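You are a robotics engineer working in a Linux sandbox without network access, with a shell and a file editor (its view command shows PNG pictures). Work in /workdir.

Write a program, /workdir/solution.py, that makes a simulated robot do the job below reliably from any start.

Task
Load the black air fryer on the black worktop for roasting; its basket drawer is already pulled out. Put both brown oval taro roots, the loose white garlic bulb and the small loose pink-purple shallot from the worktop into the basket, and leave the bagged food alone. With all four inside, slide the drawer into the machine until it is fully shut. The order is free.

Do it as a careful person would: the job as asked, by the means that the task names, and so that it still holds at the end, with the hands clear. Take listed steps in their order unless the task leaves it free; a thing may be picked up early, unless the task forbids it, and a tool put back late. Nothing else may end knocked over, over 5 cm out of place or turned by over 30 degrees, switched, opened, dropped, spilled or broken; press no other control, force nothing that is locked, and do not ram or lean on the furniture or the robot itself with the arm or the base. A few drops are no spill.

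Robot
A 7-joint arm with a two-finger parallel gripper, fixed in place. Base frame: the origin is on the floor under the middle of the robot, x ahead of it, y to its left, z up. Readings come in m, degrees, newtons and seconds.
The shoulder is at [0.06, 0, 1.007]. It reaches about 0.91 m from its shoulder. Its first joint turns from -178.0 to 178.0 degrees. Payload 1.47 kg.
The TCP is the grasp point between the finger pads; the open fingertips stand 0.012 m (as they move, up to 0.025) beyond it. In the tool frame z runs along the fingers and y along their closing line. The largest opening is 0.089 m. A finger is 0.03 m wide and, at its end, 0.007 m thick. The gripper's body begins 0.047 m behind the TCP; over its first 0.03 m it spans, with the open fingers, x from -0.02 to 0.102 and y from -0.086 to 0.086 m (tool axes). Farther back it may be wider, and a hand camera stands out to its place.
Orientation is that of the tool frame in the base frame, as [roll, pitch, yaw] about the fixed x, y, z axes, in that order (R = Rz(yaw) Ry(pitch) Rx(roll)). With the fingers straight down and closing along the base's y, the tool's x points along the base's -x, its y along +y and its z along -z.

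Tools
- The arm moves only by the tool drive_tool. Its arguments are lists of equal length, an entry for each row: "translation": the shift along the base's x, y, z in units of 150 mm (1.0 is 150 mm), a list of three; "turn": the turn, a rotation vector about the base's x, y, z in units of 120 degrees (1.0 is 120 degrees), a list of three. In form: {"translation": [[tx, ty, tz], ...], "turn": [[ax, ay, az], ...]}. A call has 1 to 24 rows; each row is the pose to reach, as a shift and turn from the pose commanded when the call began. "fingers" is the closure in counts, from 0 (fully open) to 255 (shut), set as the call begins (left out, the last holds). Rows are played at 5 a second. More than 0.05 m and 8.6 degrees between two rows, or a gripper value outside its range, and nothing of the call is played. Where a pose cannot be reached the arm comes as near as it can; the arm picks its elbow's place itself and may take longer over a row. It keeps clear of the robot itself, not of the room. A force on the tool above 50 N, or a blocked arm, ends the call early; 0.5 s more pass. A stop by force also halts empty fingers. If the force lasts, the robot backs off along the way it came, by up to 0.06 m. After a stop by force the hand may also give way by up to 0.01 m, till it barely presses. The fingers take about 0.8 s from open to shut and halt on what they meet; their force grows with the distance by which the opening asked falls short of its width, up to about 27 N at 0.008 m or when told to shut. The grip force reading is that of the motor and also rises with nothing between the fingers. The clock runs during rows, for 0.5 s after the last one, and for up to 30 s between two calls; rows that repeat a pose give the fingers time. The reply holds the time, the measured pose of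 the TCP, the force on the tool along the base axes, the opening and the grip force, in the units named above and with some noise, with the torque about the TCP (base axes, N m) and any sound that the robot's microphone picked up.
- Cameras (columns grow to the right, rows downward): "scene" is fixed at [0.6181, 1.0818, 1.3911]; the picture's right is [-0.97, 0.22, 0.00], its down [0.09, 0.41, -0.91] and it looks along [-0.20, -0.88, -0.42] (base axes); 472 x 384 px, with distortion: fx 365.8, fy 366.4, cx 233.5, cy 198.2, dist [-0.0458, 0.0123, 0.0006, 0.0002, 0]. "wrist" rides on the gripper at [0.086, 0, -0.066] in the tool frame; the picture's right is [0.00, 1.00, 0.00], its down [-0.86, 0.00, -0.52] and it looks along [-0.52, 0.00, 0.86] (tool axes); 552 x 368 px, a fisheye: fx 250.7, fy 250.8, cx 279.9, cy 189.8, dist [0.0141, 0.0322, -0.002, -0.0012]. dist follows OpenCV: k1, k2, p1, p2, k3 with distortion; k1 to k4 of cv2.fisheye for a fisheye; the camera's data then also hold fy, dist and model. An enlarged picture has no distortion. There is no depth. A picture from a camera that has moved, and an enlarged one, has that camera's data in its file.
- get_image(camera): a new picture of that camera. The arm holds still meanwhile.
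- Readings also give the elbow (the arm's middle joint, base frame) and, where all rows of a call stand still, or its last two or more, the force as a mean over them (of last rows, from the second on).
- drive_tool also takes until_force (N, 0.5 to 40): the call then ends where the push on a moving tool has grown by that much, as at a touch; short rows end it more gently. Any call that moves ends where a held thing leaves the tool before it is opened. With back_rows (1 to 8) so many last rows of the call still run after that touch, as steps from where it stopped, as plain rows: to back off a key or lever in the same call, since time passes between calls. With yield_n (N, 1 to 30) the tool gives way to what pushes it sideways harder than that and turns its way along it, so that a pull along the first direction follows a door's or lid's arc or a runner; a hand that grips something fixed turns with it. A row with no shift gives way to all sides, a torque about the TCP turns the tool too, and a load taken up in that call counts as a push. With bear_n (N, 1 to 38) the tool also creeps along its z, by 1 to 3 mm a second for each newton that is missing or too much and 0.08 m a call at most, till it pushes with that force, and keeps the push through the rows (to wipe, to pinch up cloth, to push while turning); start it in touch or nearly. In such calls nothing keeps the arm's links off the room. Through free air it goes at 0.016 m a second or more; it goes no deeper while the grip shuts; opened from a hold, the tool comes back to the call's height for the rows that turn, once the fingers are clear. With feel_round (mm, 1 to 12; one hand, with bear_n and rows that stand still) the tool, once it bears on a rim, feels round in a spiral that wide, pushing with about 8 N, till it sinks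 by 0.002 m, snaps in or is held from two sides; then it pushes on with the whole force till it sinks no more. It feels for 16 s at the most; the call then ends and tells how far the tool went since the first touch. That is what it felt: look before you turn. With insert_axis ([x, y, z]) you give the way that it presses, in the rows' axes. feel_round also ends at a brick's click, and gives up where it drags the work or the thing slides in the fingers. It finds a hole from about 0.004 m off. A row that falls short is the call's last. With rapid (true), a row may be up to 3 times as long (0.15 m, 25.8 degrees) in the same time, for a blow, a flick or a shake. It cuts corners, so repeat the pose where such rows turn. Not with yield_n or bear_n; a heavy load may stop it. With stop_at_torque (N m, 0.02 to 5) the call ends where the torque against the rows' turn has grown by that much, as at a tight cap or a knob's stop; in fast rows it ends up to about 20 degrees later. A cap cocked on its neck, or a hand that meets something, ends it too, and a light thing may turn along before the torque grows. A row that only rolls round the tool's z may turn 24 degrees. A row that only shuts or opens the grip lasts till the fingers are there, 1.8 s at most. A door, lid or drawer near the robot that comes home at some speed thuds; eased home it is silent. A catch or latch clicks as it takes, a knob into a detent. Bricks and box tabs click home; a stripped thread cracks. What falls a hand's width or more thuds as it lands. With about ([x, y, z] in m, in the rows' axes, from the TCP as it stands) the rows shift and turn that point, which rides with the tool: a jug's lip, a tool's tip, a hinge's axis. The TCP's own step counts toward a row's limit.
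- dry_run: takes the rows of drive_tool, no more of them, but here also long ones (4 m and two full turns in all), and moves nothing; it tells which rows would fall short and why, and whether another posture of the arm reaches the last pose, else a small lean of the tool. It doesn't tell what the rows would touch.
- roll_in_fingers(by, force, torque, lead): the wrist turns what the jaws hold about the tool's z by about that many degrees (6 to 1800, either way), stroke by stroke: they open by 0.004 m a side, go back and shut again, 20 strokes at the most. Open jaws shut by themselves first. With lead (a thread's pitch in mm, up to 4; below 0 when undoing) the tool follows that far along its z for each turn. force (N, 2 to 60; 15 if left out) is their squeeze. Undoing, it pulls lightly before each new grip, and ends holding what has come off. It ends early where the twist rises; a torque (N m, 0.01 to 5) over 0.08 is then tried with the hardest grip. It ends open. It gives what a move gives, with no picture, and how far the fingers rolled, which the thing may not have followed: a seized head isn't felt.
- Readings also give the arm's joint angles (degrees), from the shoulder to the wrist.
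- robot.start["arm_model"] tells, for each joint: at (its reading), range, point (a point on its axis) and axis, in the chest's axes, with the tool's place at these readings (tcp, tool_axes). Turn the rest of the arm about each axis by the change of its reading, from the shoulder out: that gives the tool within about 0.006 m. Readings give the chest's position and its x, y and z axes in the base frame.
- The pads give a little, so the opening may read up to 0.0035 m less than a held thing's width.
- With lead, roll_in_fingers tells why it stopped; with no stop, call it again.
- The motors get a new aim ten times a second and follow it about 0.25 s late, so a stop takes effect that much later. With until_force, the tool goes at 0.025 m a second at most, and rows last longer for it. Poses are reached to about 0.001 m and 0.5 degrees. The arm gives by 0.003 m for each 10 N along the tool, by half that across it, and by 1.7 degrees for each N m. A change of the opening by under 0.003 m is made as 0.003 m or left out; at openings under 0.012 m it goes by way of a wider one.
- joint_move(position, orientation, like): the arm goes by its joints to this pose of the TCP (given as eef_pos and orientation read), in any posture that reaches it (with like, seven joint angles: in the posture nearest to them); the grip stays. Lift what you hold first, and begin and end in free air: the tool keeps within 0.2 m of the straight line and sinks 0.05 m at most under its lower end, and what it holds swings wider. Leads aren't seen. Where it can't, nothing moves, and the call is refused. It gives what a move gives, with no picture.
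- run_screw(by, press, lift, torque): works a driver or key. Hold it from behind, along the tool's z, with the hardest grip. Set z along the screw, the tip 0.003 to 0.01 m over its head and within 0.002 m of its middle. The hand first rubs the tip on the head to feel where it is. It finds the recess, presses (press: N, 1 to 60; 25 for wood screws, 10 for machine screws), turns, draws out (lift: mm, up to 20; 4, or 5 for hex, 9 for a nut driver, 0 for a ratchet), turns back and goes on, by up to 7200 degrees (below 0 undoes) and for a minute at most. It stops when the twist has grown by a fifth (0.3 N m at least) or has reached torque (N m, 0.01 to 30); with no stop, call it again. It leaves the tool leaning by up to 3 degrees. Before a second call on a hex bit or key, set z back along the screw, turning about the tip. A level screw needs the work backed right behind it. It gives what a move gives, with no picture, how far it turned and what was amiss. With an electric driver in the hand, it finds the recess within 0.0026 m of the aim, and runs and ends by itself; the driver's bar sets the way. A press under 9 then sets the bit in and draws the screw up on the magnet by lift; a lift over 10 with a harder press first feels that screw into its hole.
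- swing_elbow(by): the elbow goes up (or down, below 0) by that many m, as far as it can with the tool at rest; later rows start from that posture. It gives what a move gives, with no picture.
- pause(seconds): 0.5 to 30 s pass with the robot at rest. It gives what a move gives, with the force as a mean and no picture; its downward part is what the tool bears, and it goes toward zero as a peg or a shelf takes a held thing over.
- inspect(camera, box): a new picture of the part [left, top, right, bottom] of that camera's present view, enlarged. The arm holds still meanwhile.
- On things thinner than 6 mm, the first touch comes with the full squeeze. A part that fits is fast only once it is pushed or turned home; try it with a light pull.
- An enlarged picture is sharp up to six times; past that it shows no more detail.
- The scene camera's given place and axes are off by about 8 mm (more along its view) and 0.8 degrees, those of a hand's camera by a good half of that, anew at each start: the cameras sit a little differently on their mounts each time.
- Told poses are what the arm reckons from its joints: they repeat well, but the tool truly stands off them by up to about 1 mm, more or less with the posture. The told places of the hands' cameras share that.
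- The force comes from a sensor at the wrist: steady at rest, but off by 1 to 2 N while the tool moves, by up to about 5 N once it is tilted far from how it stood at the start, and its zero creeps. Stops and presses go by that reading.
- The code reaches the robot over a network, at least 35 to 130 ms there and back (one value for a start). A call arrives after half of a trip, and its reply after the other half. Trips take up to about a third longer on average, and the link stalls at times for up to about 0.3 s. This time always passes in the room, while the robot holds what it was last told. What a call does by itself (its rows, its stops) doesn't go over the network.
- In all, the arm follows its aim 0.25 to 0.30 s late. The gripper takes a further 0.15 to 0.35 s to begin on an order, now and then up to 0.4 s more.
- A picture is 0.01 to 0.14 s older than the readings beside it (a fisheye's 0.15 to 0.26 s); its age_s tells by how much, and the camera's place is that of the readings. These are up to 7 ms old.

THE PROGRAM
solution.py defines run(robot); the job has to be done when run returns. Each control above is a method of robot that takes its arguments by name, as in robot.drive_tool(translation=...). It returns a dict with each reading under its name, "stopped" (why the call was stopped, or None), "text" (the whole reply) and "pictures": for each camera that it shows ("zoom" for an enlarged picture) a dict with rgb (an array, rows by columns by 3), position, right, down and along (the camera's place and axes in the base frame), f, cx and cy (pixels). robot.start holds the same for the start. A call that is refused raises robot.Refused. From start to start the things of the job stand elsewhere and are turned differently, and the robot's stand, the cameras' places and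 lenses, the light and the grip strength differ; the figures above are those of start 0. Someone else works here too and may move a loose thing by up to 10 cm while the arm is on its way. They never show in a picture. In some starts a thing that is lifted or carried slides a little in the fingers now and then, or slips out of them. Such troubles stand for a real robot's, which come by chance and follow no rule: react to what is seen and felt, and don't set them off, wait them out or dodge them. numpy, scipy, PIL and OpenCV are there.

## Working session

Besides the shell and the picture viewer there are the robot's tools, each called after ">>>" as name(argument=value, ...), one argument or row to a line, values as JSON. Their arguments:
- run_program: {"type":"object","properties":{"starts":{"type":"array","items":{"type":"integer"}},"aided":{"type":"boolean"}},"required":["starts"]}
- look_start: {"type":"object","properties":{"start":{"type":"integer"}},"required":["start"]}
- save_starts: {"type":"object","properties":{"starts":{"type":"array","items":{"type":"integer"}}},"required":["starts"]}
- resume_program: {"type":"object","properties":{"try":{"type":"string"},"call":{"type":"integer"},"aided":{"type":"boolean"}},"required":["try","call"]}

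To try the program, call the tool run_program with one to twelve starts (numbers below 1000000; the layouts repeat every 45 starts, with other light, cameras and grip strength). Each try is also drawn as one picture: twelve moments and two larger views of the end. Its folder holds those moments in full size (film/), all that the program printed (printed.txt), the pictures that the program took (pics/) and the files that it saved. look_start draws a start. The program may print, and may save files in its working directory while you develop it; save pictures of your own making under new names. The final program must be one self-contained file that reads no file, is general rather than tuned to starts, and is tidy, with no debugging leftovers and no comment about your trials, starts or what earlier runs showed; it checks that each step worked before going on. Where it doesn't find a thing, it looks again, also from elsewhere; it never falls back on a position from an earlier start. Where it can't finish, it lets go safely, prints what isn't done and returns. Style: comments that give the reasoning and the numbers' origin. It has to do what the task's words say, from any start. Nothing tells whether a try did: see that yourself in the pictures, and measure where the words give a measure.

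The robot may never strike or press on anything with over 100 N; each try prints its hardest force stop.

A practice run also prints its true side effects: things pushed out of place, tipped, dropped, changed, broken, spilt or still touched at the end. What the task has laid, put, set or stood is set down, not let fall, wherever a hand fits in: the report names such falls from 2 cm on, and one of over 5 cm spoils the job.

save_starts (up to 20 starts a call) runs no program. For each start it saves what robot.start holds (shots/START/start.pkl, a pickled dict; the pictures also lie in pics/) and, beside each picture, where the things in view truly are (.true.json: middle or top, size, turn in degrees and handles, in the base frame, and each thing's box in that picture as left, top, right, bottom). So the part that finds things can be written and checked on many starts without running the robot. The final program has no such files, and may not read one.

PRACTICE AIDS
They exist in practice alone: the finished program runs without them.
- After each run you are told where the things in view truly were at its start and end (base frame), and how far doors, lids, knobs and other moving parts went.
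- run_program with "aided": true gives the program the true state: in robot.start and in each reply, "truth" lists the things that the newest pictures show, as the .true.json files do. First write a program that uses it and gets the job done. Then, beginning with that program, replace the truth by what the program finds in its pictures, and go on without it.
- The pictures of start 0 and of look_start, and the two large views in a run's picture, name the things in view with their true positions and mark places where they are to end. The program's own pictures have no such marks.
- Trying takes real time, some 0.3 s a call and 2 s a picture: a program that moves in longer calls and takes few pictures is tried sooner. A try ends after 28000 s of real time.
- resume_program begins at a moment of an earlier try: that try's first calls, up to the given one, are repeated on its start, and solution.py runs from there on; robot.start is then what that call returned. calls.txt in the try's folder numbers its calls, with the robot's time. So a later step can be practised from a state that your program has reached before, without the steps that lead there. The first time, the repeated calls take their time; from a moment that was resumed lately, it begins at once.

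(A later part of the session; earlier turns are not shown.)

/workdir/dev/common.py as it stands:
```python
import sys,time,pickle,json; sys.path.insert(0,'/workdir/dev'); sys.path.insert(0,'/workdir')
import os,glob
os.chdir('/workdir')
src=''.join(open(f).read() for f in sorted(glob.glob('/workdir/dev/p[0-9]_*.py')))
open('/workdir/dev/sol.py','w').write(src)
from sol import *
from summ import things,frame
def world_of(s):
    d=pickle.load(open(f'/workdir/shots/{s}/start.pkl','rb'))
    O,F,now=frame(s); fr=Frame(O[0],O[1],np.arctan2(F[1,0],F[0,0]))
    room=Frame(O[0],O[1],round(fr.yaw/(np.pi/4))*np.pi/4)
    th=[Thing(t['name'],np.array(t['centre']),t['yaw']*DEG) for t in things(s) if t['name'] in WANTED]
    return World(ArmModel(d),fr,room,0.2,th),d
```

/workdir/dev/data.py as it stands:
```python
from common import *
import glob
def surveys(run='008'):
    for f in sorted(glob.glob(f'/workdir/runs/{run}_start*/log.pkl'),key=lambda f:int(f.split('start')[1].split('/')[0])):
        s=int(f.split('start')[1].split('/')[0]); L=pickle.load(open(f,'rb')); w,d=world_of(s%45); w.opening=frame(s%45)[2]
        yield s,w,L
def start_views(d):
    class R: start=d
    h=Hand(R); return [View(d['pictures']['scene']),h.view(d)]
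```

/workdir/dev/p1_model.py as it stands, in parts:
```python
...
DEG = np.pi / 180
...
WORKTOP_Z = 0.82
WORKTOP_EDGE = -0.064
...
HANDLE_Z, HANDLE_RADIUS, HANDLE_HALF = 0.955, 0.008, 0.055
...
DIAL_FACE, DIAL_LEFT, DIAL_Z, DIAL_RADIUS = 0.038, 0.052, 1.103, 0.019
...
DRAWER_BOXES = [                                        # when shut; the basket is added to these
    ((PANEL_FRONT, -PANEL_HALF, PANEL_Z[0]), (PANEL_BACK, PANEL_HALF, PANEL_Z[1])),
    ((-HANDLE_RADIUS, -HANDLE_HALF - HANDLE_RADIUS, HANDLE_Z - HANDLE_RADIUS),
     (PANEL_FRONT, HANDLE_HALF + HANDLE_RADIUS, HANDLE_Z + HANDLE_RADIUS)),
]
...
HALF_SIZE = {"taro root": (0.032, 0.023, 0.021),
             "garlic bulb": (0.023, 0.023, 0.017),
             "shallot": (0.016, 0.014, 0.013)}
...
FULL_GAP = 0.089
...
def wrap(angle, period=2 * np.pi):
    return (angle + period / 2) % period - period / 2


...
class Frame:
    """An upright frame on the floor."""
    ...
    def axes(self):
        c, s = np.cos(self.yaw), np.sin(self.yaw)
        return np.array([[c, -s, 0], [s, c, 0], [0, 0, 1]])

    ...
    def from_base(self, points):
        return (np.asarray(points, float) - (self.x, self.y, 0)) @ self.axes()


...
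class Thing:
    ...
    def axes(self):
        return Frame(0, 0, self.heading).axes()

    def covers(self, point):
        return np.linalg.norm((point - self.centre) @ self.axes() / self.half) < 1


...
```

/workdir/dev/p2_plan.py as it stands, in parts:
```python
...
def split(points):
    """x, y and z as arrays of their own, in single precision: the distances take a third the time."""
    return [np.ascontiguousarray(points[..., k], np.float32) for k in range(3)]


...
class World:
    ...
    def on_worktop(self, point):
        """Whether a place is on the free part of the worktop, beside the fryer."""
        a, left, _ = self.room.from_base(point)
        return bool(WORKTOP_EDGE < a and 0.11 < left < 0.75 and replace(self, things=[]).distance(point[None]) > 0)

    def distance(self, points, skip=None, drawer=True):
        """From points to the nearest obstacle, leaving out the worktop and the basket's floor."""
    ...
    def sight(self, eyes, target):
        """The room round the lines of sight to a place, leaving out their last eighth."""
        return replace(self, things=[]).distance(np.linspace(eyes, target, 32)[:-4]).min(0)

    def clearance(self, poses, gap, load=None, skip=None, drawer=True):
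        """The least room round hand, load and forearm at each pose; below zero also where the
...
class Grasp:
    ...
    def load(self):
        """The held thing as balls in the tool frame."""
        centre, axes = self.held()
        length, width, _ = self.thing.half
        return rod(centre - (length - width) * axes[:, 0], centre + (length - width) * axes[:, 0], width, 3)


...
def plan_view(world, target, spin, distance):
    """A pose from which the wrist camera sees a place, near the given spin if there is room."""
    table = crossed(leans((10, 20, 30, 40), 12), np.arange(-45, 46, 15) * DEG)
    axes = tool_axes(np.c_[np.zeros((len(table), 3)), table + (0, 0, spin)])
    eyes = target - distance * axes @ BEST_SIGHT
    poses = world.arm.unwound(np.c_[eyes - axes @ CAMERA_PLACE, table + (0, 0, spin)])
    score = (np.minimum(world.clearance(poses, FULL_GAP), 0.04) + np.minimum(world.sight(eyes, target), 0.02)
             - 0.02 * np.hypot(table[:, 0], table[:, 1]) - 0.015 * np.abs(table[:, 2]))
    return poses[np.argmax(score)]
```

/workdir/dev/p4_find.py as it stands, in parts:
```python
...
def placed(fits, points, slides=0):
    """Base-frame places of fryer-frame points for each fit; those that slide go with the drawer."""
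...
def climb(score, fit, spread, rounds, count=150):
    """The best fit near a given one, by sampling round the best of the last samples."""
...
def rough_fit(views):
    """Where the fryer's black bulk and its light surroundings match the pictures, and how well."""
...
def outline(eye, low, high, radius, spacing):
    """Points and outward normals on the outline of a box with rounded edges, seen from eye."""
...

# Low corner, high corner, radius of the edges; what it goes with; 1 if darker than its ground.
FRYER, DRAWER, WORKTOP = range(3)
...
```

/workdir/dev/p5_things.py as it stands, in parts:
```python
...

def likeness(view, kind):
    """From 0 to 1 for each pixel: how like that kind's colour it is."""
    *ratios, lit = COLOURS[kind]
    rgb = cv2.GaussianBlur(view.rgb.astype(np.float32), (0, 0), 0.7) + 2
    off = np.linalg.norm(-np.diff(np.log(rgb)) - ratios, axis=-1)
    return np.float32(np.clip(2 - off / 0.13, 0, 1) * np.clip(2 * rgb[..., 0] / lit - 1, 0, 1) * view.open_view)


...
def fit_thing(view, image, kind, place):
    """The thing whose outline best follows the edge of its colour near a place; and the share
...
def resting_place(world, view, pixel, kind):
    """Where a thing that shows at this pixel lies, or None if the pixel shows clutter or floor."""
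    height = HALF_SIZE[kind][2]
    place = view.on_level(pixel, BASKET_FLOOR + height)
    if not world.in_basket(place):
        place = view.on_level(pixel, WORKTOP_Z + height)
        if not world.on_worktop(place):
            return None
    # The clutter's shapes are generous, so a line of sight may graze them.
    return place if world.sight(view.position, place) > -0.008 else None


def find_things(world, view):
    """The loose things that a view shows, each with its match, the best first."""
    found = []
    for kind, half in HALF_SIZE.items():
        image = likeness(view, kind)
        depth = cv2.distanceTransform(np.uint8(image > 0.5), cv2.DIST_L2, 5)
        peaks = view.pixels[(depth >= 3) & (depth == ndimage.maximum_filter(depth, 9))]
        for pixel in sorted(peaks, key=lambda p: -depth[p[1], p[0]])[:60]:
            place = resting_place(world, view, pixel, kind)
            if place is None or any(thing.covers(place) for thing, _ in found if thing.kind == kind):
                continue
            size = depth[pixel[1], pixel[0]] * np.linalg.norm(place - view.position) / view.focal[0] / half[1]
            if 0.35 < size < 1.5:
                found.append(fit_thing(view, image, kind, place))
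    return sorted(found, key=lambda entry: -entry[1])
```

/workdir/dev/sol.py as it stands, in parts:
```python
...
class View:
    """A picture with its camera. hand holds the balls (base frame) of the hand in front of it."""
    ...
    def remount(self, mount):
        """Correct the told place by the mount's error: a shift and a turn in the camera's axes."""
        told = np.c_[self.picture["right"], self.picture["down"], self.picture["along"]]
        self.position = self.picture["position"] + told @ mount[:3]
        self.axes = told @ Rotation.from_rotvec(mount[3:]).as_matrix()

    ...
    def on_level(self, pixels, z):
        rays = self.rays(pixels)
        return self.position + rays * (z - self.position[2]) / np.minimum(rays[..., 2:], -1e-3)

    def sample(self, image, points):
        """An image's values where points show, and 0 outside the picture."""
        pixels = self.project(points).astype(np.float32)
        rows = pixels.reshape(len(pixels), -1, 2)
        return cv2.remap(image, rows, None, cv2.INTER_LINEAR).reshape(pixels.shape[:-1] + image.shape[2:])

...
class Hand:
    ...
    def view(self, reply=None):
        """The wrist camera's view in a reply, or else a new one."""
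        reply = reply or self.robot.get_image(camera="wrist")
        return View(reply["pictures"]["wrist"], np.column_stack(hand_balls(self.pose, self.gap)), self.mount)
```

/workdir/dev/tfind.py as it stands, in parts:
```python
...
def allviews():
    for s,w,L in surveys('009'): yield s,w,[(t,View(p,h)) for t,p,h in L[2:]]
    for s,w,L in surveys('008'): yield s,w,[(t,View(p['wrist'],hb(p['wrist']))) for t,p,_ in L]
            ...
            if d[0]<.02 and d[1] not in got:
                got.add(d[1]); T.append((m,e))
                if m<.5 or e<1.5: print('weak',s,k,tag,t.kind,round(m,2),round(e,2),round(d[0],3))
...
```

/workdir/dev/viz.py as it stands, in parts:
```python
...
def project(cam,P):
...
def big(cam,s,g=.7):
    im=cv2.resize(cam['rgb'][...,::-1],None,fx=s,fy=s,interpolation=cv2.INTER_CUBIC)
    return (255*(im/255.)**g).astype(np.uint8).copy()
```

```bash
cd /workdir && python - <<'EOF'
s=open('dev/p5_things.py').read()
i=s.index('def find_things')
s=s[:i]+'''def find_things(world, view):
    """The loose things that a view shows, each with its match, the best first."""
    found = []
    for kind, half in HALF_SIZE.items():
        # Try the middles of those patches of its colour which are about as wide as the kind is.
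        image = likeness(view, kind)
        depth = cv2.distanceTransform(np.uint8(image > 0.5), cv2.DIST_L2, 5)
        peaks = (depth >= 3) & (depth == ndimage.maximum_filter(depth, 9))
        pixels, depth = view.pixels[peaks], depth[peaks]
        ranges = np.linalg.norm(view.on_level(pixels, WORKTOP_Z + half[2]) - view.position, axis=-1)
        for size, pixel in sorted(zip(depth * ranges / view.focal[0] / half[1], pixels), key=lambda p: -p[0]):
            place = resting_place(world, view, pixel, kind) if 0.35 < size < 1.6 else None
            if place is not None and not any(thing.kind == kind and thing.covers(place) for thing, _ in found):
                found.append(fit_thing(view, image, kind, place))
    return sorted(found, key=lambda entry: -entry[1])


'''
open('dev/p5_things.py','w').write(s)
s=open('dev/p2_plan.py').read()
s=s.replace("return bool(WORKTOP_EDGE < a and 0.11 < left < 0.75 and replace(self, things=[]).distance(point[None]) > 0)","return bool(WORKTOP_EDGE + 0.005 < a < 0.25 and 0.11 < left < 0.75\n                    and replace(self, things=[]).distance(point[None]) > 0)")
open('dev/p2_plan.py','w').write(s)
EOF
python dev/tfind.py | grep -v weak
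```

```text
FALSE 3 0 rough garlic bulb 0.39 2.06 [0.12 0.61 0.84] 0.375 [508.62  91.08]
FALSE 3 1 front garlic bulb 0.37 2.05 [0.12 0.61 0.84] 0.376 [500.54  95.36]
FALSE 3 3 top2 garlic bulb 0.42 1.54 [-0.05  0.46  0.84] 0.232 [176.83  73.32]
FALSE 9 0 rough shallot 0.69 2.26 [0.15 0.35 0.83] 0.023 [405.74 129.29]
FALSE 9 0 rough garlic bulb 0.45 1.91 [-0.1  -0.01  0.86] 0.301 [193.45 125.85]
MISS 9 0 rough shallot [0.13 0.35 0.83] [405.62 123.6 ]
FALSE 9 1 front garlic bulb 0.47 1.93 [-0.12  0.    0.86] 0.297 [198.07 102.36]
FALSE 9 1 front garlic bulb 0.47 1.26 [0.11 0.68 0.84] 0.455 [523.26  84.52]
FALSE 9 2 top garlic bulb 0.48 1.39 [0.07 0.64 0.84] 0.413 [465.93  94.87]
FALSE 22 0 rough garlic bulb 0.44 2.03 [-0.1  -0.01  0.86] 0.394 [206.35 129.4 ]
FALSE 23 3 top2 garlic bulb 0.35 1.44 [-0.05  0.49  0.84] 0.226 [166.41  42.56]
FALSE 25 2 top taro root 0.36 1.21 [0.05 0.45 0.84] 0.096 [373.21 123.15]
FALSE 29 4 top3 garlic bulb 0.35 2.01 [-0.04  0.44  0.84] 0.241 [225.38 225.92]
FALSE 29 5 basket taro root 0.45 1.76 [0.27 0.4  0.84] 0.229 [535.94 152.7 ]
FALSE 36 0 rough garlic bulb 0.39 1.63 [-0.05  0.02  0.86] 0.25 [226.3  126.03]
FALSE 36 1 front garlic bulb 0.42 1.59 [-0.05  0.01  0.86] 0.255 [224.62 131.36]
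FALSE 36 3 top2 garlic bulb 0.42 1.33 [-0.06  0.46  0.84] 0.197 [170.98  75.62]
FALSE 36 3 top2 garlic bulb 0.36 1.25 [-0.05  0.48  0.84] 0.222 [169.21  50.49]
FALSE 43 0 rough garlic bulb 0.42 1.63 [-0.1  -0.02  0.86] 0.324 [202.98 135.13]
FALSE 43 5 basket taro root 0.37 1.63 [0.27 0.39 0.84] 0.294 [534.94 155.09]
FALSE 0 0 start garlic bulb 0.46 1.76 [0.04 0.67 0.84] 0.369 [441.86 229.51]
FALSE 0 6 top2 garlic bulb 0.43 1.39 [-0.05  0.45  0.84] 0.202 [164.89  35.04]
FALSE 0 6 top2 garlic bulb 0.43 1.39 [-0.05  0.45  0.84] 0.202 [164.77  34.49]
FALSE 15 0 start garlic bulb 0.38 1.04 [0.04 0.67 0.84] 0.377 [422.54 249.24]
FALSE 15 1 rough garlic bulb 0.44 2.06 [-0.1  -0.01  0.86] 0.354 [277.08 189.15]
FALSE 15 6 top2 garlic bulb 0.43 1.3 [-0.05  0.44  0.84] 0.192 [169.35  38.95]
FALSE 15 6 top2 garlic bulb 0.43 1.3 [-0.05  0.44  0.84] 0.193 [169.05  38.65]
FALSE 16 0 start garlic bulb 0.48 1.51 [0.04 0.67 0.84] 0.32 [266.42 293.59]
FALSE 16 1 rough garlic bulb 0.45 2.09 [-0.11  0.02  0.86] 0.354 [293.8  162.58]
FALSE 16 2 front garlic bulb 0.37 1.81 [0.23 0.38 0.84] 0.273 [463.39 187.24]
FALSE 16 6 top2 garlic bulb 0.39 1.27 [-0.05  0.44  0.84] 0.075 [168.37  46.11]
FALSE 22 1 rough garlic bulb 0.42 1.74 [-0.08  0.01  0.86] 0.376 [314.55 179.3 ]
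FALSE 23 6 top2 garlic bulb 0.37 1.16 [-0.06  0.44  0.84] 0.182 [160.4   39.13]
FALSE 26 1 rough taro root 0.37 1.23 [0.01 0.4  0.84] 0.039 [479.85  78.34]
FALSE 26 2 front garlic bulb 0.42 1.74 [0.12 0.6  0.84] 0.368 [538.23 133.18]
FALSE 26 6 top2 garlic bulb 0.36 1.22 [-0.06  0.41  0.84] 0.218 [171.99  65.5 ]
FALSE 36 0 start garlic bulb 0.52 1.78 [0.01 0.69 0.84] 0.425 [502.09 173.72]
FALSE 36 0 start garlic bulb 0.43 1.24 [0.04 0.67 0.84] 0.412 [494.65 181.74]
FALSE 36 2 front garlic bulb 0.41 1.57 [-0.05  0.06  0.86] 0.207 [333.93 153.33]
FALSE 36 6 top2 garlic bulb 0.46 2.02 [-0.08  0.32  0.84] 0.074 [186.13 144.17]
FALSE 41 0 start garlic bulb 0.61 1.43 [0.06 0.68 0.84] 0.343 [364.25 312.65]
FALSE 41 6 top2 garlic bulb 0.38 1.4 [-0.06  0.42  0.84] 0.176 [173.56  58.79]
438 135 [[0.28 1.  ]
 [0.52 1.92]
 [0.83 2.83]
 [0.89 3.47]] [[0.28 1.24]
 [0.44 1.88]
 [0.58 2.2 ]
 [0.69 2.63]] 0.11981045657938177
```

```bash
cd /workdir && python - <<'EOF'
s=open('dev/p2_plan.py').read()
s=s.replace('''        """The room round the lines of sight to a place, leaving out their last eighth."""
        return replace(self, things=[]).distance(np.linspace(eyes, target, 32)[:-4]).min(0)''','''        """The room round the lines of sight to a place."""
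        return replace(self, things=[]).distance(np.linspace(eyes, target, 48)).min(0)''')
s=s.replace('''    score = (np.minimum(world.clearance(poses, FULL_GAP), 0.04) + np.minimum(world.sight(eyes, target), 0.02)
''','''    sight = world.sight(eyes, target + (eyes - target) / 8)     # the place itself may be hemmed in
    score = (np.minimum(world.clearance(poses, FULL_GAP), 0.04) + np.minimum(sight, 0.02)
''')
s=s.replace('''        """Whether a place is on the free part of the worktop, beside the fryer."""
''','''        """Whether a place is on the worktop beside the fryer."""
''').replace('''return bool(WORKTOP_EDGE + 0.005 < a < 0.25 and 0.11 < left < 0.75
                    and replace(self, things=[]).distance(point[None]) > 0)''','return bool(WORKTOP_EDGE + 0.005 < a < 0.25 and 0.11 < left < 0.75)')
open('dev/p2_plan.py','w').write(s)
s=open('dev/p5_things.py').read()
s=s.replace("place) > -0.008 else","place) > -0.004 else")
open('dev/p5_things.py','w').write(s)
EOF
sed -i 's/T.append((m,e))/T.append((m,e)) if m>.55 else None/' dev/tfind.py
python dev/tfind.py | grep -v weak
```

```text
FALSE 3 0 rough garlic bulb 0.39 2.06 [0.12 0.61 0.84] 0.375 [508.62  91.08]
FALSE 3 1 front garlic bulb 0.37 2.05 [0.12 0.61 0.84] 0.376 [500.54  95.36]
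FALSE 3 3 top2 garlic bulb 0.42 1.54 [-0.05  0.46  0.84] 0.232 [176.83  73.32]
FALSE 9 0 rough shallot 0.69 2.26 [0.15 0.35 0.83] 0.023 [405.74 129.29]
MISS 9 0 rough shallot [0.13 0.35 0.83] [405.62 123.6 ]
FALSE 9 1 front garlic bulb 0.43 1.91 [0.13 0.62 0.84] 0.397 [503.19  95.04]
FALSE 9 2 top garlic bulb 0.35 2.19 [0.13 0.63 0.84] 0.399 [455.97 132.42]
FALSE 23 3 top2 garlic bulb 0.35 1.44 [-0.05  0.49  0.84] 0.226 [166.41  42.56]
FALSE 25 0 rough garlic bulb 0.4 1.95 [0.13 0.63 0.84] 0.242 [504.06  92.24]
FALSE 25 1 front garlic bulb 0.45 1.73 [0.12 0.63 0.84] 0.238 [503.68  94.15]
FALSE 25 2 top taro root 0.36 1.21 [0.05 0.45 0.84] 0.096 [373.21 123.15]
FALSE 29 4 top3 garlic bulb 0.35 2.01 [-0.04  0.44  0.84] 0.241 [225.38 225.92]
FALSE 29 5 basket taro root 0.45 1.76 [0.27 0.4  0.84] 0.229 [535.94 152.7 ]
FALSE 36 3 top2 garlic bulb 0.42 1.33 [-0.06  0.46  0.84] 0.197 [170.98  75.62]
FALSE 36 3 top2 garlic bulb 0.36 1.25 [-0.05  0.48  0.84] 0.222 [169.21  50.49]
FALSE 0 6 top2 garlic bulb 0.43 1.39 [-0.05  0.45  0.84] 0.202 [164.89  35.04]
FALSE 0 6 top2 garlic bulb 0.43 1.39 [-0.05  0.45  0.84] 0.202 [164.77  34.49]
FALSE 15 6 top2 garlic bulb 0.43 1.3 [-0.05  0.44  0.84] 0.192 [169.35  38.95]
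FALSE 15 6 top2 garlic bulb 0.43 1.3 [-0.05  0.44  0.84] 0.193 [169.05  38.65]
FALSE 16 6 top2 garlic bulb 0.39 1.27 [-0.05  0.44  0.84] 0.075 [168.37  46.11]
FALSE 23 6 top2 garlic bulb 0.37 1.16 [-0.06  0.44  0.84] 0.182 [160.4   39.13]
FALSE 26 1 rough taro root 0.37 1.23 [0.01 0.4  0.84] 0.039 [479.85  78.34]
FALSE 26 2 front garlic bulb 0.42 1.74 [0.12 0.6  0.84] 0.368 [538.23 133.18]
FALSE 26 6 top2 garlic bulb 0.36 1.22 [-0.06  0.41  0.84] 0.218 [171.99  65.5 ]
FALSE 36 6 top2 garlic bulb 0.46 2.02 [-0.08  0.32  0.84] 0.074 [186.13 144.17]
FALSE 41 6 top2 garlic bulb 0.38 1.4 [-0.06  0.42  0.84] 0.176 [173.56  58.79]
415 95 [[0.62 1.74]
 [0.72 2.22]
 [0.84 2.91]
 [0.9  3.54]] [[0.28 1.25]
 [0.42 2.01]
 [0.48 2.44]
 [0.69 2.63]] 0.11234890692161792
```

```bash
cd /workdir && python - <<'EOF'
s=open('dev/p5_things.py').read()
s=s.rstrip('\n')+'''


def measure_mount(world, views):
    """How the wrist camera truly sits: so that views from all sides agree on where things lie."""
    things, sightings = [], []
    for view in views:
        for seen, match in find_things(world, view):
            if match > WHOLE_MATCH:
                if not any(thing.same_as(seen) for thing in things):
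                    things.append(seen)
                index = next(k for k, thing in enumerate(things) if thing.same_as(seen))
                sightings.append((view, index, view.project(seen.centre)))
    # The mount is told to about 5 mm and half a degree; an outline's middle shows to half a pixel.
    doubt = np.r_[0.004, 0.004, 0.007, np.full(3, 0.5 * DEG), np.full(2 * len(things), 0.03)]

    def misses(guess):
        mount, shifts = np.split(guess * doubt, [6])
        for view in views:
            view.remount(mount)
        pixels = [view.project(things[k].centre + (*shifts[2 * k:2 * k + 2], 0)) - pixel
                  for view, k, pixel in sightings]
        return np.r_[guess, np.ravel(pixels) / 0.5]

    return (optimize.least_squares(misses, np.zeros(len(doubt)), loss="soft_l1").x * doubt)[:6]


'''
s=s.replace('''

def likeness(''','''
# Of its outline a thing in full view matches 0.8 or more, and a look-alike such as a label 0.5 at most.
WHOLE_MATCH, SURE_MATCH, PART_MATCH = 0.8, 0.58, 0.25


def likeness(''',1)
open('dev/p5_things.py','w').write(s)
s=open('dev/p1_model.py').read()
s=s.replace('''    def covers(self, point):
        return np.linalg.norm((point - self.centre) @ self.axes() / self.half) < 1
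''','''    def same_as(self, other):
        """Two things of a kind can't lie nearer than their width."""
        return self.kind == other.kind and np.linalg.norm(self.centre - other.centre) < 0.03
''')
open('dev/p1_model.py','w').write(s)
s=open('dev/p5_things.py').read()
s=s.replace("not any(thing.kind == kind and thing.covers(place) for thing, _ in found)","not any(thing.same_as(Thing(kind, place)) for thing, _ in found)")
open('dev/p5_things.py','w').write(s)

s=open('dev/p4_find.py').read()
i=s.index('# Low corner, high corner, radius of the edges')
s=s[:i]+'''def fryer_marks(view, fit, with_handle):
    """Rows of a point on an edge, the way to its lighter side, and 1 if it goes with the drawer."""
    eye = Frame(*fit[:3]).from_base(view.position) + (fit[3], 0, 0)
    marks = [outline(eye, *DRAWER_BOXES[0], 0.006, 0.006)]
    if with_handle:     # bright steel, seen against the black panel
        marks += [outline(eye, np.subtract(a, HANDLE_RADIUS), np.add(b, HANDLE_RADIUS), HANDLE_RADIUS, 0.004)
                  * (1, 1, 1, -1, -1, -1)
                  for a, b in (((0, -0.045, HANDLE_Z), (0, 0.045, HANDLE_Z)),
                               ((0.010, -HANDLE_HALF, HANDLE_Z), (0.030, -HANDLE_HALF, HANDLE_Z)),
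                               ((0.010, HANDLE_HALF, HANDLE_Z), (0.030, HANDLE_HALF, HANDLE_Z)))]
    marks = np.vstack(marks)
    angles = np.arange(24) * 15 * DEG
    spokes = np.c_[0 * angles, np.cos(angles), np.sin(angles)]
    dials = np.vstack([np.c_[(DIAL_FACE, side * DIAL_LEFT, DIAL_Z) + DIAL_RADIUS * spokes, -spokes]
                       for side in (-1, 1)])
    return np.vstack([np.c_[marks, np.ones(len(marks))], np.c_[dials, np.zeros(len(dials))]])


def contrast(view, fits, marks, reach):
    """For each fit, by how much the picture is lighter on the marks' light side than on the other."""
    probes = [view.sample(view.tone, placed(fits, marks[:, :3] + share * reach * marks[:, 3:6], marks[:, 6]))
              * np.sign(share) for share in (-1, -0.6, -0.25, 0.25, 0.6, 1)]
    return sum(probes).mean(1) / 6


'''
open('dev/p4_find.py','w').write(s)
EOF
cat > dev/tmount.py <<'EOF'
from data import *
np.set_printoptions(suppress=True,precision=1,linewidth=200)
M={}
for s,w,L in surveys('009'):
    V=[View(p,h) for _,p,h in L[3:]]
    t0=time.time(); m=measure_mount(w,V); M[s]=m
    E=[]
    for v in V:
        v.remount(m)
        for t,mm in find_things(w,v):
            if mm>.8: E.append(min(((t.centre-u.centre)@w.fryer.axes() for u in w.things if u.kind==t.kind),key=np.linalg.norm)[:2]*1000)
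    E=np.array(E); print(s,m[:3]*1000,m[3:]/DEG,len(E),E.mean(0),E.std(0),round(time.time()-t0,1))
pickle.dump(M,open('dev/mounts009.pkl','wb'))
EOF
python dev/tmount.py
cat > dev/tmarks.py <<'EOF'
from data import *
from viz import big
M=pickle.load(open('dev/mounts009.pkl','rb')); ims=[]
for s,w,L in surveys('009'):
    if str(s) not in sys.argv[1].split(','): continue
    fit=np.array([w.fryer.x,w.fryer.y,w.fryer.yaw,w.opening]); print(s,w.opening)
    for tag,p,h in [L[int(k)] for k in sys.argv[2:]]:
        v=View(p,h,M[s]); S=1.6; im=big(v.picture,S,.55); m=fryer_marks(v,fit,True)
        for u in v.project(placed(fit[None],m[:,:3],m[:,6])[0]): cv2.circle(im,tuple(np.int32(np.round((u+.5)*S-.5))),1,(0,255,0),-1)
        ims.append(im)
cv2.imwrite('v/a.png',np.vstack([np.hstack(ims[:2]),np.hstack(ims[2:4])]))
EOF
python dev/tmarks.py 9,36 3 7
```

```text
3 [ -1.4   2.9 -14.8] [ 0.1 -0.3 -0.4] 16 [-3.  -1.3] [1.5 1.1] 1.2
9 [-0.9 -3.2 -9.9] [ 0.5 -0.3  0.1] 16 [-0.4  1.3] [1.6 1.3] 1.2
22 [-2.3  1.  -1.8] [-0.2  0.1 -0.1] 13 [-0.9  1.7] [1.  1.4] 1.0
23 [-0.2  1.7  7.8] [1.  0.2 0.1] 17 [-4.6  0.7] [1.1 1.9] 1.1
25 [-1.2 -4.8 -1.2] [-0.  -0.2  0.1] 14 [-0.1 -1.7] [1.8 1.7] 1.3
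29 [-3.   2.   7.3] [ 0.6  0.6 -0.3] 15 [-3.8  1.8] [1.1 0.9] 1.1
36 [-3.5 -1.   3.1] [-0.3 -0.1 -0. ] 15 [-1.6  3.1] [1.2 2. ] 1.2
43 [1.7 1.6 3.3] [ 0.5 -0.   0.4] 17 [-1.3 -0.4] [1.2 1.4] 1.1
9 0.2
36 0.1389
```

View /workdir/v/a.png

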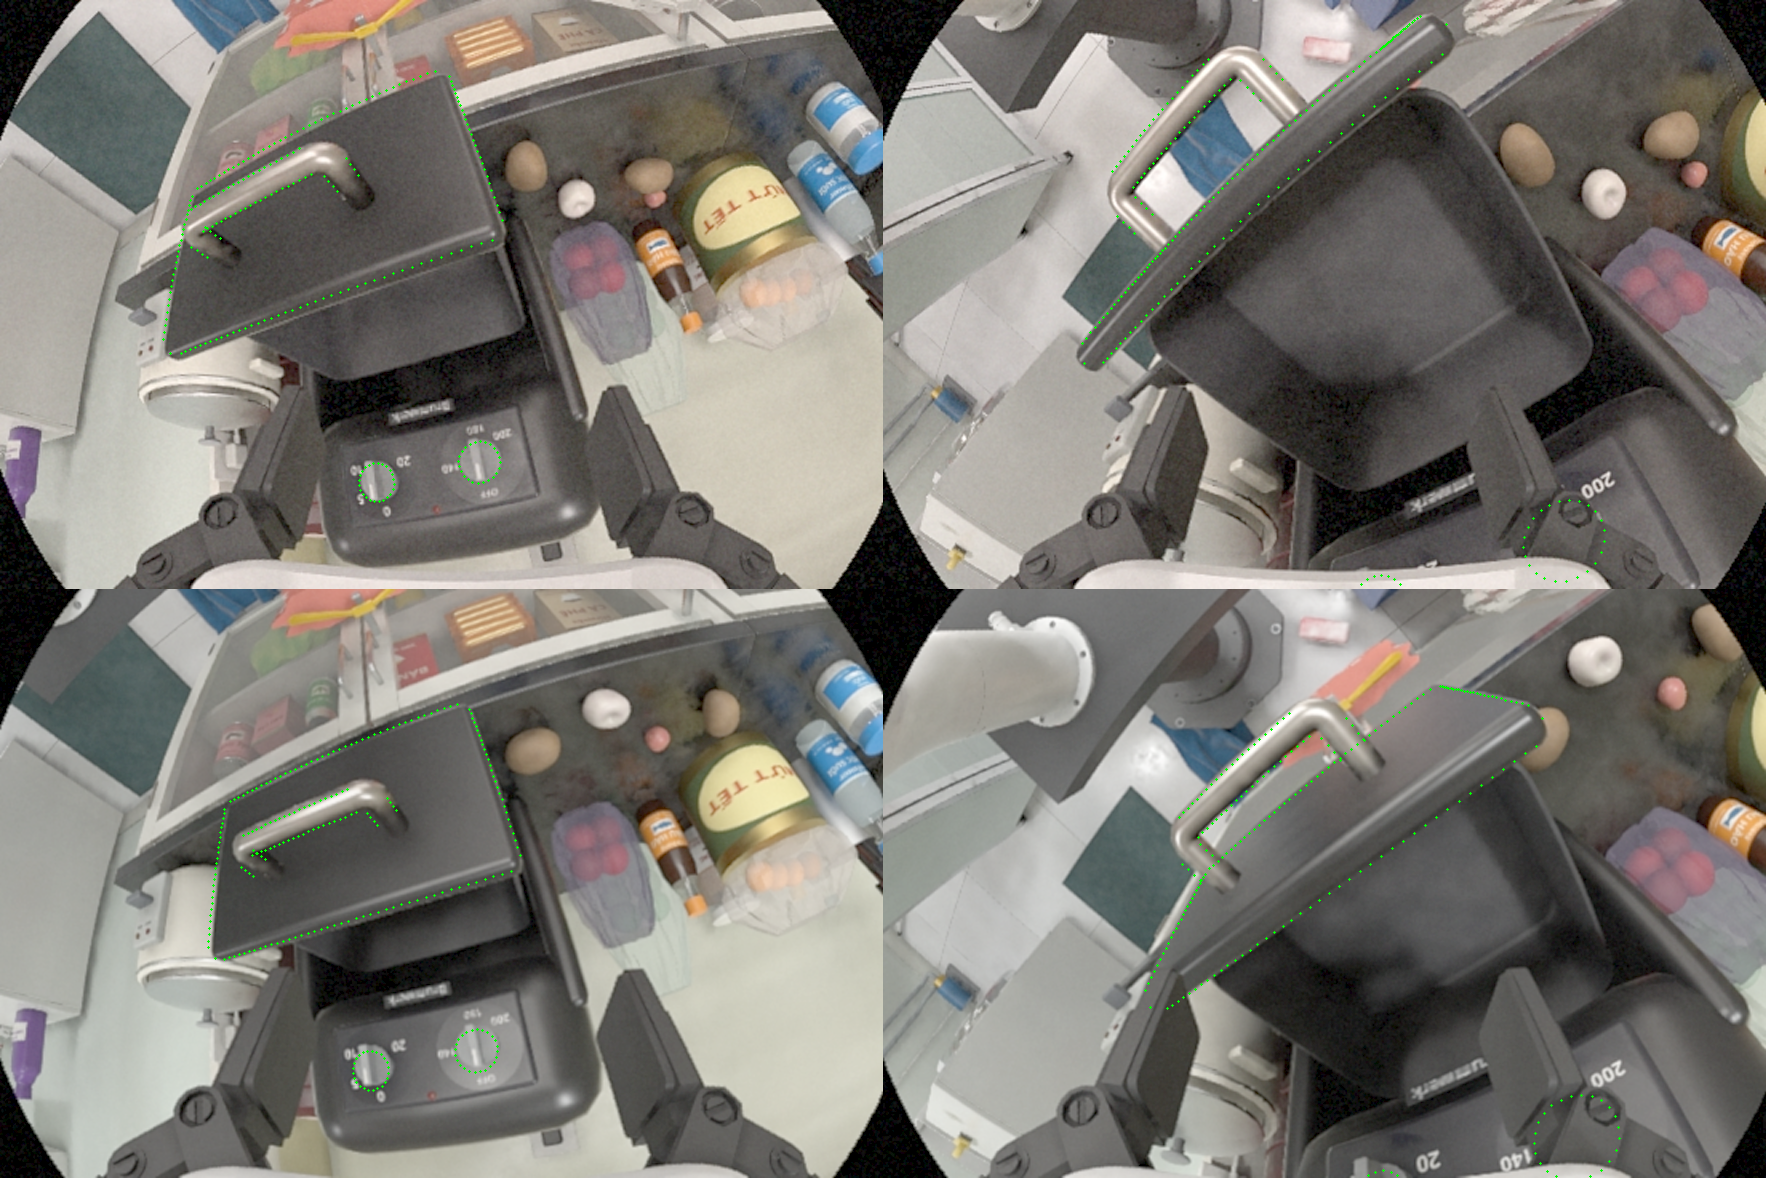

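```bash
cd /workdir && cat > dev/tmount2.py <<'EOF'
from data import *
np.set_printoptions(suppress=True,precision=1,linewidth=220)
sig=np.r_[0.004,0.004,0.007,np.full(3,0.5*DEG)]
for s,w,L in surveys('009'):
    V=[View(p,h) for _,p,h in L[3:]]
    m=measure_mount(w,V); O=[]
    for i,v in enumerate(V):
        v.remount(m)
        for t,mm in find_things(w,v):
            if mm>.8:
                j=int(np.argmin([np.linalg.norm(t.centre-u.centre)+(u.kind!=t.kind) for u in w.things])); O.append((i,j,v.project(t.centre),mm))
    def res(x,free):
        for v in V: v.remount(x[:6])
        return np.concatenate([V[i].project(w.things[j].centre+(np.r_[x[6+2*j:8+2*j],0] if free else 0))-u for i,j,u,_ in O])
    a=optimize.least_squares(lambda x:np.r_[res(x,0)/.5,x/sig],np.zeros(6),x_scale=sig,loss='soft_l1')
    b=optimize.least_squares(lambda x:np.r_[res(x,1)/.5,x[:6]/sig,x[6:]/.1],np.zeros(14),x_scale=np.r_[sig,[.003]*8],loss='soft_l1')
    C=np.sqrt(np.diag(np.linalg.inv(b.jac.T@b.jac)))
    print(s,'true',a.x[:3]*1000,(a.x[3:]/DEG).round(2).tolist(),res(a.x,0).std().round(2),'self',b.x[:3]*1000,(b.x[3:6]/DEG).round(2).tolist(),res(b.x,1).std().round(2),'sd',C[:3]*1000,C[6:8]*1000)
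    print('    ',[(t.kind[0],(np.r_[b.x[6+2*j:8+2*j],0]@w.fryer.axes()*1000)[:2].round(1).tolist(),round((t.heading-w.fryer.yaw)/DEG)%360,round(t.centre[2],4)) for j,t in enumerate(w.things)])
    if s in (23,29):
        r=res(b.x,1).reshape(-1,2)
        print('    ',[(i,w.things[j].kind[0],e.round(1).tolist()) for (i,j,_,_),e in zip(O,r)])
EOF
python dev/tmount2.py; python -c "
import json
print(json.load(open('shots/23/pics/000_scene.true.json')))"
```

```text
3 true [ -4.3   3.1 -11. ] [-0.0, 0.47, -0.31] 1.37 self [ -1.    4.  -13.1] [0.26, -0.28, -0.34] 0.55 sd [1.8 1.5 1.4] [0.8 0.9]
     [('t', [-3.8, -1.0], 270, np.float64(0.841)), ('t', [-1.1, -1.3], 155, np.float64(0.841)), ('g', [-3.3, -2.4], 136, np.float64(0.837)), ('s', [-3.3, 0.2], 216, np.float64(0.833))]
9 true [ -0.2  -6.6 -10.6] [-0.06, -0.48, 0.05] 0.99 self [ -0.4  -3.8 -10.4] [0.44, -0.45, 0.12] 0.42 sd [1.4 1.6 1.1] [0.7 0.6]
     [('t', [-2.7, 2.3], 1, np.float64(0.841)), ('t', [-0.4, 2.4], 263, np.float64(0.841)), ('g', [-0.4, -0.5], 168, np.float64(0.837)), ('s', [0.7, 0.2], 73, np.float64(0.833))]
22 true [-1.9 -0.1 -2.3] [-0.57, 0.1, -0.29] 1.09 self [-2.5  0.6 -1.5] [-0.17, 0.22, -0.01] 0.33 sd [1.2 1.3 1. ] [0.6 0.6]
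     [('t', [-1.5, 3.8], 291, np.float64(0.841)), ('t', [0.7, 0.6], 99, np.float64(0.841)), ('g', [-0.7, 1.6], 89, np.float64(0.837)), ('s', [-1.4, 1.2], 81, np.float64(0.833))]
23 true [ 2.9 -1.8  8.4] [0.18, -0.09, 0.3] 2.08 self [-0.2  2.2  8.1] [1.07, 0.17, 0.17] 0.55 sd [1.6 1.7 1.1] [0.7 0.6]
     [('t', [-4.5, -0.2], 91, np.float64(0.841)), ('t', [-6.0, 0.3], 3, np.float64(0.841)), ('g', [-4.7, 1.2], 57, np.float64(0.837)), ('s', [-3.8, 1.6], 198, np.float64(0.833))]
     [(0, 's', [0.4, -0.2]), (0, 't', [-0.0, -0.8]), (0, 't', [1.8, 0.6]), (0, 'g', [0.6, -0.8]), (1, 'g', [-0.1, -0.5]), (1, 't', [0.3, 0.2]), (1, 't', [0.1, 0.0]), (1, 's', [-0.3, 0.2]), (2, 'g', [0.2, -0.1]), (2, 't', [-0.2, 0.6]), (2, 's', [0.0, 1.3]), (3, 't', [-0.2, 0.0]), (3, 's', [-0.2, -0.2]), (3, 'g', [0.0, -0.6]), (4, 's', [0.0, -0.1]), (4, 't', [-1.0, 0.4]), (4, 'g', [-0.6, 0.3])]
25 true [-0.2 -5.  -2.8] [0.04, -0.23, 0.2] 1.13 self [-1.2 -5.  -1.1] [-0.04, -0.16, 0.12] 0.48 sd [1.2 1.7 1.6] [0.7 0.6]
     [('t', [-1.5, -2.8], 109, np.float64(0.841)), ('t', [-0.6, -0.8], 354, np.float64(0.841)), ('g', [0.0, -2.9], 89, np.float64(0.837)), ('s', [1.7, -1.7], 183, np.float64(0.833))]
29 true [-0.1  0.1  7.4] [0.07, 0.12, -0.18] 1.81 self [-3.7  1.6  7.8] [0.61, 0.64, -0.27] 0.37 sd [1.4 1.5 1.1] [0.7 0.7]
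     [('t', [-4.3, 1.7], 256, np.float64(0.841)), ('t', [-4.9, 0.9], 340, np.float64(0.841)), ('g', [-4.0, 2.8], 299, np.float64(0.837)), ('s', [-2.1, 1.0], 206, np.float64(0.833))]
     [(0, 't', [0.6, -0.1]), (0, 't', [-0.1, -0.1]), (0, 'g', [0.2, -0.4]), (0, 's', [-0.2, 0.1]), (1, 't', [0.5, 0.4]), (1, 't', [-0.2, 0.3]), (1, 'g', [0.3, -0.1]), (1, 's', [0.5, 0.3]), (2, 't', [-1.1, -0.1]), (2, 's', [-0.3, 0.2]), (2, 'g', [-0.3, 0.2]), (3, 't', [0.7, -0.6]), (3, 'g', [-0.0, -0.4]), (4, 't', [-0.0, -0.1]), (4, 'g', [-0.3, 0.1])]
36 true [-0.1  0.3  2.9] [-0.53, -0.61, -0.41] 1.27 self [-3.2 -1.2  2.5] [-0.4, -0.11, -0.05] 0.54 sd [1.6 1.6 1.8] [0.9 1.4]
     [('t', [-2.2, 5.8], 290, np.float64(0.841)), ('t', [-0.1, 2.7], 201, np.float64(0.841)), ('g', [-1.8, 2.7], 317, np.float64(0.837)), ('s', [-2.4, 1.8], 354, np.float64(0.833))]
43 true [-0.6 -1.   4.5] [0.07, 0.48, 0.33] 0.91 self [1.7 1.7 3.1] [0.54, -0.05, 0.38] 0.51 sd [1.4 1.4 1.1] [0.7 0.6]
     [('t', [-2.6, 0.6], 25, np.float64(0.841)), ('t', [0.1, 0.9], 273, np.float64(0.841)), ('g', [-1.9, -1.8], 167, np.float64(0.837)), ('s', [-1.0, -0.7], 46, np.float64(0.833))]
{'time_s': 0.0, 'things': [{'name': 'taro root', 'centre': [0.533, -0.481, 0.841], 'size': [0.064, 0.046, 0.042], 'yaw': 1.0, 'tilt': 0, 'foot_top_z': [0.82, 0.862], 'box': [218, 343, 244, 374]}, {'name': 'air fryer basket', 'top': [0.09, -0.49, 0.848], 'size': [0.22, 0.22], 'yaw': 180.0}, {'name': 'taro root', 'centre': [0.366, -0.567, 0.841], 'size': [0.064, 0.046, 0.042], 'yaw': -87.0, 'tilt': 0, 'foot_top_z': [0.82, 0.862], 'box': [148, 305, 175, 325]}, {'name': 'garlic bulb', 'centre': [0.357, -0.478, 0.837], 'size': [0.046, 0.046, 0.034], 'yaw': -33.0, 'tilt': 0, 'foot_top_z': [0.82, 0.854], 'box': [188, 295, 208, 315]}, {'name': 'shallot', 'centre':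 [0.263, -0.511, 0.833], 'size': [0.032, 0.028, 0.026], 'yaw': 108.0, 'tilt': 0, 'foot_top_z': [0.82, 0.846], 'box': [165, 282, 178, 294]}, {'name': 'air fryer drawer', 'centre': [0.09, -0.408, 0.911], 'handles': [[0.09, -0.298, 0.955]], 'moves': 'slides', 'axis': [0.0, 1.0, 0.0], 'now': 0.2, 'shut_open': [0.0, 0.2], 'box': [138, 173, 234, 278]}, {'name': 'market bag', 'centre': [0.217, -0.494, 1.665], 'size': [0.209, 0.085, 0.441], 'yaw': 180.0, 'tilt': 0, 'foot_top_z': [1.445, 1.886], 'box': [132, -3, 176, 11]}]}
```

```bash
cd /workdir && cat > dev/tmount3.py <<'EOF'
from tfind import *
np.set_printoptions(suppress=True,precision=1,linewidth=220)
sig=np.r_[0.004,0.004,0.007,np.full(3,0.5*DEG)]
for s,w,V in allviews():
    tags=[t for t,_ in V]; V=[v for _,v in V]
    m=measure_mount(w,V); O=[]
    for i,v in enumerate(V):
        v.remount(m)
        for t,mm in find_things(w,v):
            if mm>.8:
                j=int(np.argmin([np.linalg.norm(t.centre-u.centre)+(u.kind!=t.kind) for u in w.things])); O.append((i,j,v.project(t.centre),mm))
    def res(x,free):
        for v in V: v.remount(x[:6])
        return np.concatenate([V[i].project(w.things[j].centre+(np.r_[x[6+2*j:8+2*j],0] if free else 0))-u for i,j,u,_ in O])
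    b=optimize.least_squares(lambda x:np.r_[res(x,1)/.5,x[:6]/sig,x[6:]/.1],np.zeros(14),x_scale=np.r_[sig,[.003]*8],loss='soft_l1')
    e=np.r_[b.x[6:].reshape(4,2).mean(0),0]
    print(s,len(O),'self',b.x[:3]*1000,(b.x[3:6]/DEG).round(2).tolist(),res(b.x,1).std().round(2),'base',e[:2]*1000,'local',(e@w.fryer.axes())[:2]*1000,round(w.fryer.yaw/DEG),[round(v.picture['age_s'],2) for v in V][:2], V[0].focal, V[0].middle)
EOF
python dev/tmount3.py
```

```text
3 18 self [ -1.    4.4 -13. ] [0.32, -0.27, -0.38] 0.53 base [-2.9 -1.2] local [-2.9 -1.2] 0 [0.22, 0.21] [250.7 250.8] [279.9 189.8]
9 19 self [ -0.5  -3.1 -10.1] [0.58, -0.44, 0.1] 0.42 base [-0.8  1.2] local [-0.8  1.2] 0 [0.22, 0.22] [250.7 250.8] [279.9 189.8]
22 17 self [-2.6  0.7 -1.6] [-0.16, 0.25, -0.0] 0.32 base [-0.7  1.9] local [-0.7  1.9] 0 [0.21, 0.2] [250.7 250.8] [279.9 189.8]
23 21 self [-1.1  2.6  8.4] [1.15, 0.31, 0.24] 0.52 base [0.8 4.8] local [-4.8  0.8] -90 [0.23, 0.25] [250.7 250.8] [279.9 189.8]
25 18 self [-0.8 -5.2 -1.5] [-0.1, -0.24, 0.07] 0.5 base [-0.2 -2. ] local [-0.2 -2. ] 0 [0.18, 0.17] [250.7 250.8] [279.9 189.8]
29 19 self [-4.   0.9  7.4] [0.48, 0.72, -0.23] 0.38 base [-1.5  3.8] local [-3.7  1.6] -45 [0.18, 0.18] [250.7 250.8] [279.9 189.8]
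36 19 self [-2.  -1.5  1.3] [-0.5, -0.3, -0.1] 0.54 base [-1.5  3. ] local [-1.6  2.9] -2 [0.19, 0.2] [250.7 250.8] [279.9 189.8]
43 21 self [1.7 1.6 3. ] [0.52, -0.05, 0.39] 0.51 base [-1.4 -0.3] local [-1.4 -0.3] 0 [0.23, 0.24] [250.7 250.8] [279.9 189.8]
0 17 self [ 0.4 -2.2  1.6] [-0.27, -0.2, 0.27] 0.27 base [-1.1  2.5] local [-1.1  2.5] 0 [0.21, 0.2] [250.7 250.8] [279.9 189.8]
1 16 self [ 3.4 -3.3 -1.1] [0.06, -0.08, 0.0] 0.35 base [-0.8 -2.2] local [-2.1 -1. ] 45 [0.22, 0.24] [250.7 250.8] [279.9 189.8]
2 19 self [-1.4 -1.  -2.1] [-0.37, -0.53, -0.05] 0.28 base [-2.9 -1.5] local [-3.1  1. ] 45 [0.2, 0.18] [250.7 250.8] [279.9 189.8]
8 14 self [ 2.2 -1.5 10.7] [-0.04, -0.4, -0.12] 0.43 base [0.6 0.1] local [0.6 0.1] 0 [0.16, 0.17] [250.7 250.8] [279.9 189.8]
15 17 self [-1.4 -3.4 -6.7] [-0.23, -0.02, 0.17] 0.39 base [-0.1  0.9] local [-0.1  0.9] 0 [0.2, 0.2] [250.7 250.8] [279.9 189.8]
16 18 self [-3.1  0.  -7. ] [-0.34, -0.58, 0.05] 0.33 base [-1.9  1.4] local [-2.4 -0.4] -45 [0.22, 0.2] [250.7 250.8] [279.9 189.8]
22 11 self [-0.9  1.2 -1.5] [-0.15, 0.18, -0.21] 0.2 base [-0.6  2.9] local [-0.6  2.9] 0 [0.2, 0.22] [250.7 250.8] [279.9 189.8]
23 20 self [-0.2 -0.7  6.3] [0.31, 0.2, -0.05] 0.65 base [-0.2  3.5] local [-3.5 -0.2] -90 [0.24, 0.23] [250.7 250.8] [279.9 189.8]
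26 18 self [3.4 3.9 0.7] [-0.45, -0.25, -0.26] 0.51 base [ 1.1 -0.2] local [ 0.6 -0.9] 45 [0.19, 0.2] [250.7 250.8] [279.9 189.8]
32 18 self [ 1.1 -2.   2.8] [-0.3, -0.49, -0.12] 0.29 base [-1.3 -2.9] local [-1.3 -2.9] -1 [0.21, 0.2] [250.7 250.8] [279.9 189.8]
36 22 self [-3.4 -2.   3. ] [-0.51, -0.17, -0.01] 0.67 base [-1.7  3.2] local [-1.8  3.1] -2 [0.19, 0.2] [250.7 250.8] [279.9 189.8]
41 16 self [  1.6  -2.4 -11.1] [0.28, -0.19, 0.03] 0.37 base [-1.9  1.3] local [-2.3 -0.4] -45 [0.2, 0.2] [250.7 250.8] [279.9 189.8]
```

```bash
cd /workdir && cat >> dev/p4_find.py <<'EOF'
def close_fit(front, fit, doubt):
    """Move a fit that is off by about doubt onto the edges that a view from the front shows."""
    while doubt > 0.001:
        marks = fryer_marks(front, fit, True)
        fit, match = climb(lambda fits: contrast(front, fits, marks, max(doubt, 0.004)), fit,
                           (doubt, doubt, 2 * doubt, min(doubt, 0.015)), 6, 200)
        doubt /= 2
    return fit, match


EOF
cat > dev/tclose.py <<'EOF'
from data import *
np.set_printoptions(suppress=True,precision=1,linewidth=220)
M=pickle.load(open('dev/mounts009.pkl','rb'))
def err(w,fit):
    e=w.fryer.from_base([fit[0],fit[1],0]); return np.array([e[0]*1000,e[1]*1000,wrap(fit[2]-w.fryer.yaw)/DEG,(fit[3]-w.opening)*1000,(e[0]-fit[3]+w.opening)*1000])
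if __name__=='__main__':
  for s,w,L in surveys('009'):
    V=[View(p,h) for _,p,h in L]
    r,_=rough_fit(V[:2]); t0=time.time()
    f,m=close_fit(V[2],r,.03); t1=time.time()-t0
    V[3].remount(M[s]); g,m2=close_fit(V[3],f,.008)
    print(s,err(w,r),'|',err(w,f),round(m,2),'|',err(w,g),round(m2,2),round(t1,1))
EOF
python dev/tclose.py
```

```text
3 [ -4.1 -23.4  -1.    0.   -4.1] | [-7.   9.9  0.9 -9.6  2.6] 0.27 | [-3.3 -1.   0.8 -0.9 -2.5] 0.39 0.4
9 [-22.6  11.7  -2.2   0.  -22.6] | [22.4 -4.2  0.4  2.3 20.1] 0.34 | [ 4.7 -0.6  0.6  1.3  3.5] 0.37 0.4
22 [-35.2  -3.4  -6.   17.  -52.2] | [6.3 0.7 0.4 3.9 2.5] 0.34 | [ 8.1 -1.8 -0.1  5.6  2.5] 0.31 0.4
23 [-37.3   9.8  -6.4   0.  -37.3] | [ 6.4 -5.5 -0.3  6.7 -0.4] 0.31 | [3.5 0.3 0.8 1.6 1.9] 0.32 0.4
25 [  0.2   9.3  -0.8  11.6 -11.4] | [11.  -5.7 -0.4  5.3  5.6] 0.33 | [ 1.7 -4.3 -0.   2.1 -0.3] 0.35 0.4
29 [-45.2 -17.7  -4.2   0.  -45.2] | [ 0.8 -2.1 -0.8  4.5 -3.7] 0.31 | [3.2 0.8 0.6 2.6 0.6] 0.31 0.4
36 [  7.7  -1.1   1.4  61.1 -53.4] | [-9.9  7.9  3.4 -5.9 -4. ] 0.26 | [-12.9   7.1   2.3  -8.2  -4.7] 0.28 0.4
43 [-43.4  -2.3  -7.1  12.8 -56.2] | [ 7.5 -5.5 -0.   6.3  1.2] 0.32 | [ 2.7 -1.4  0.3  1.3  1.4] 0.34 0.4
```

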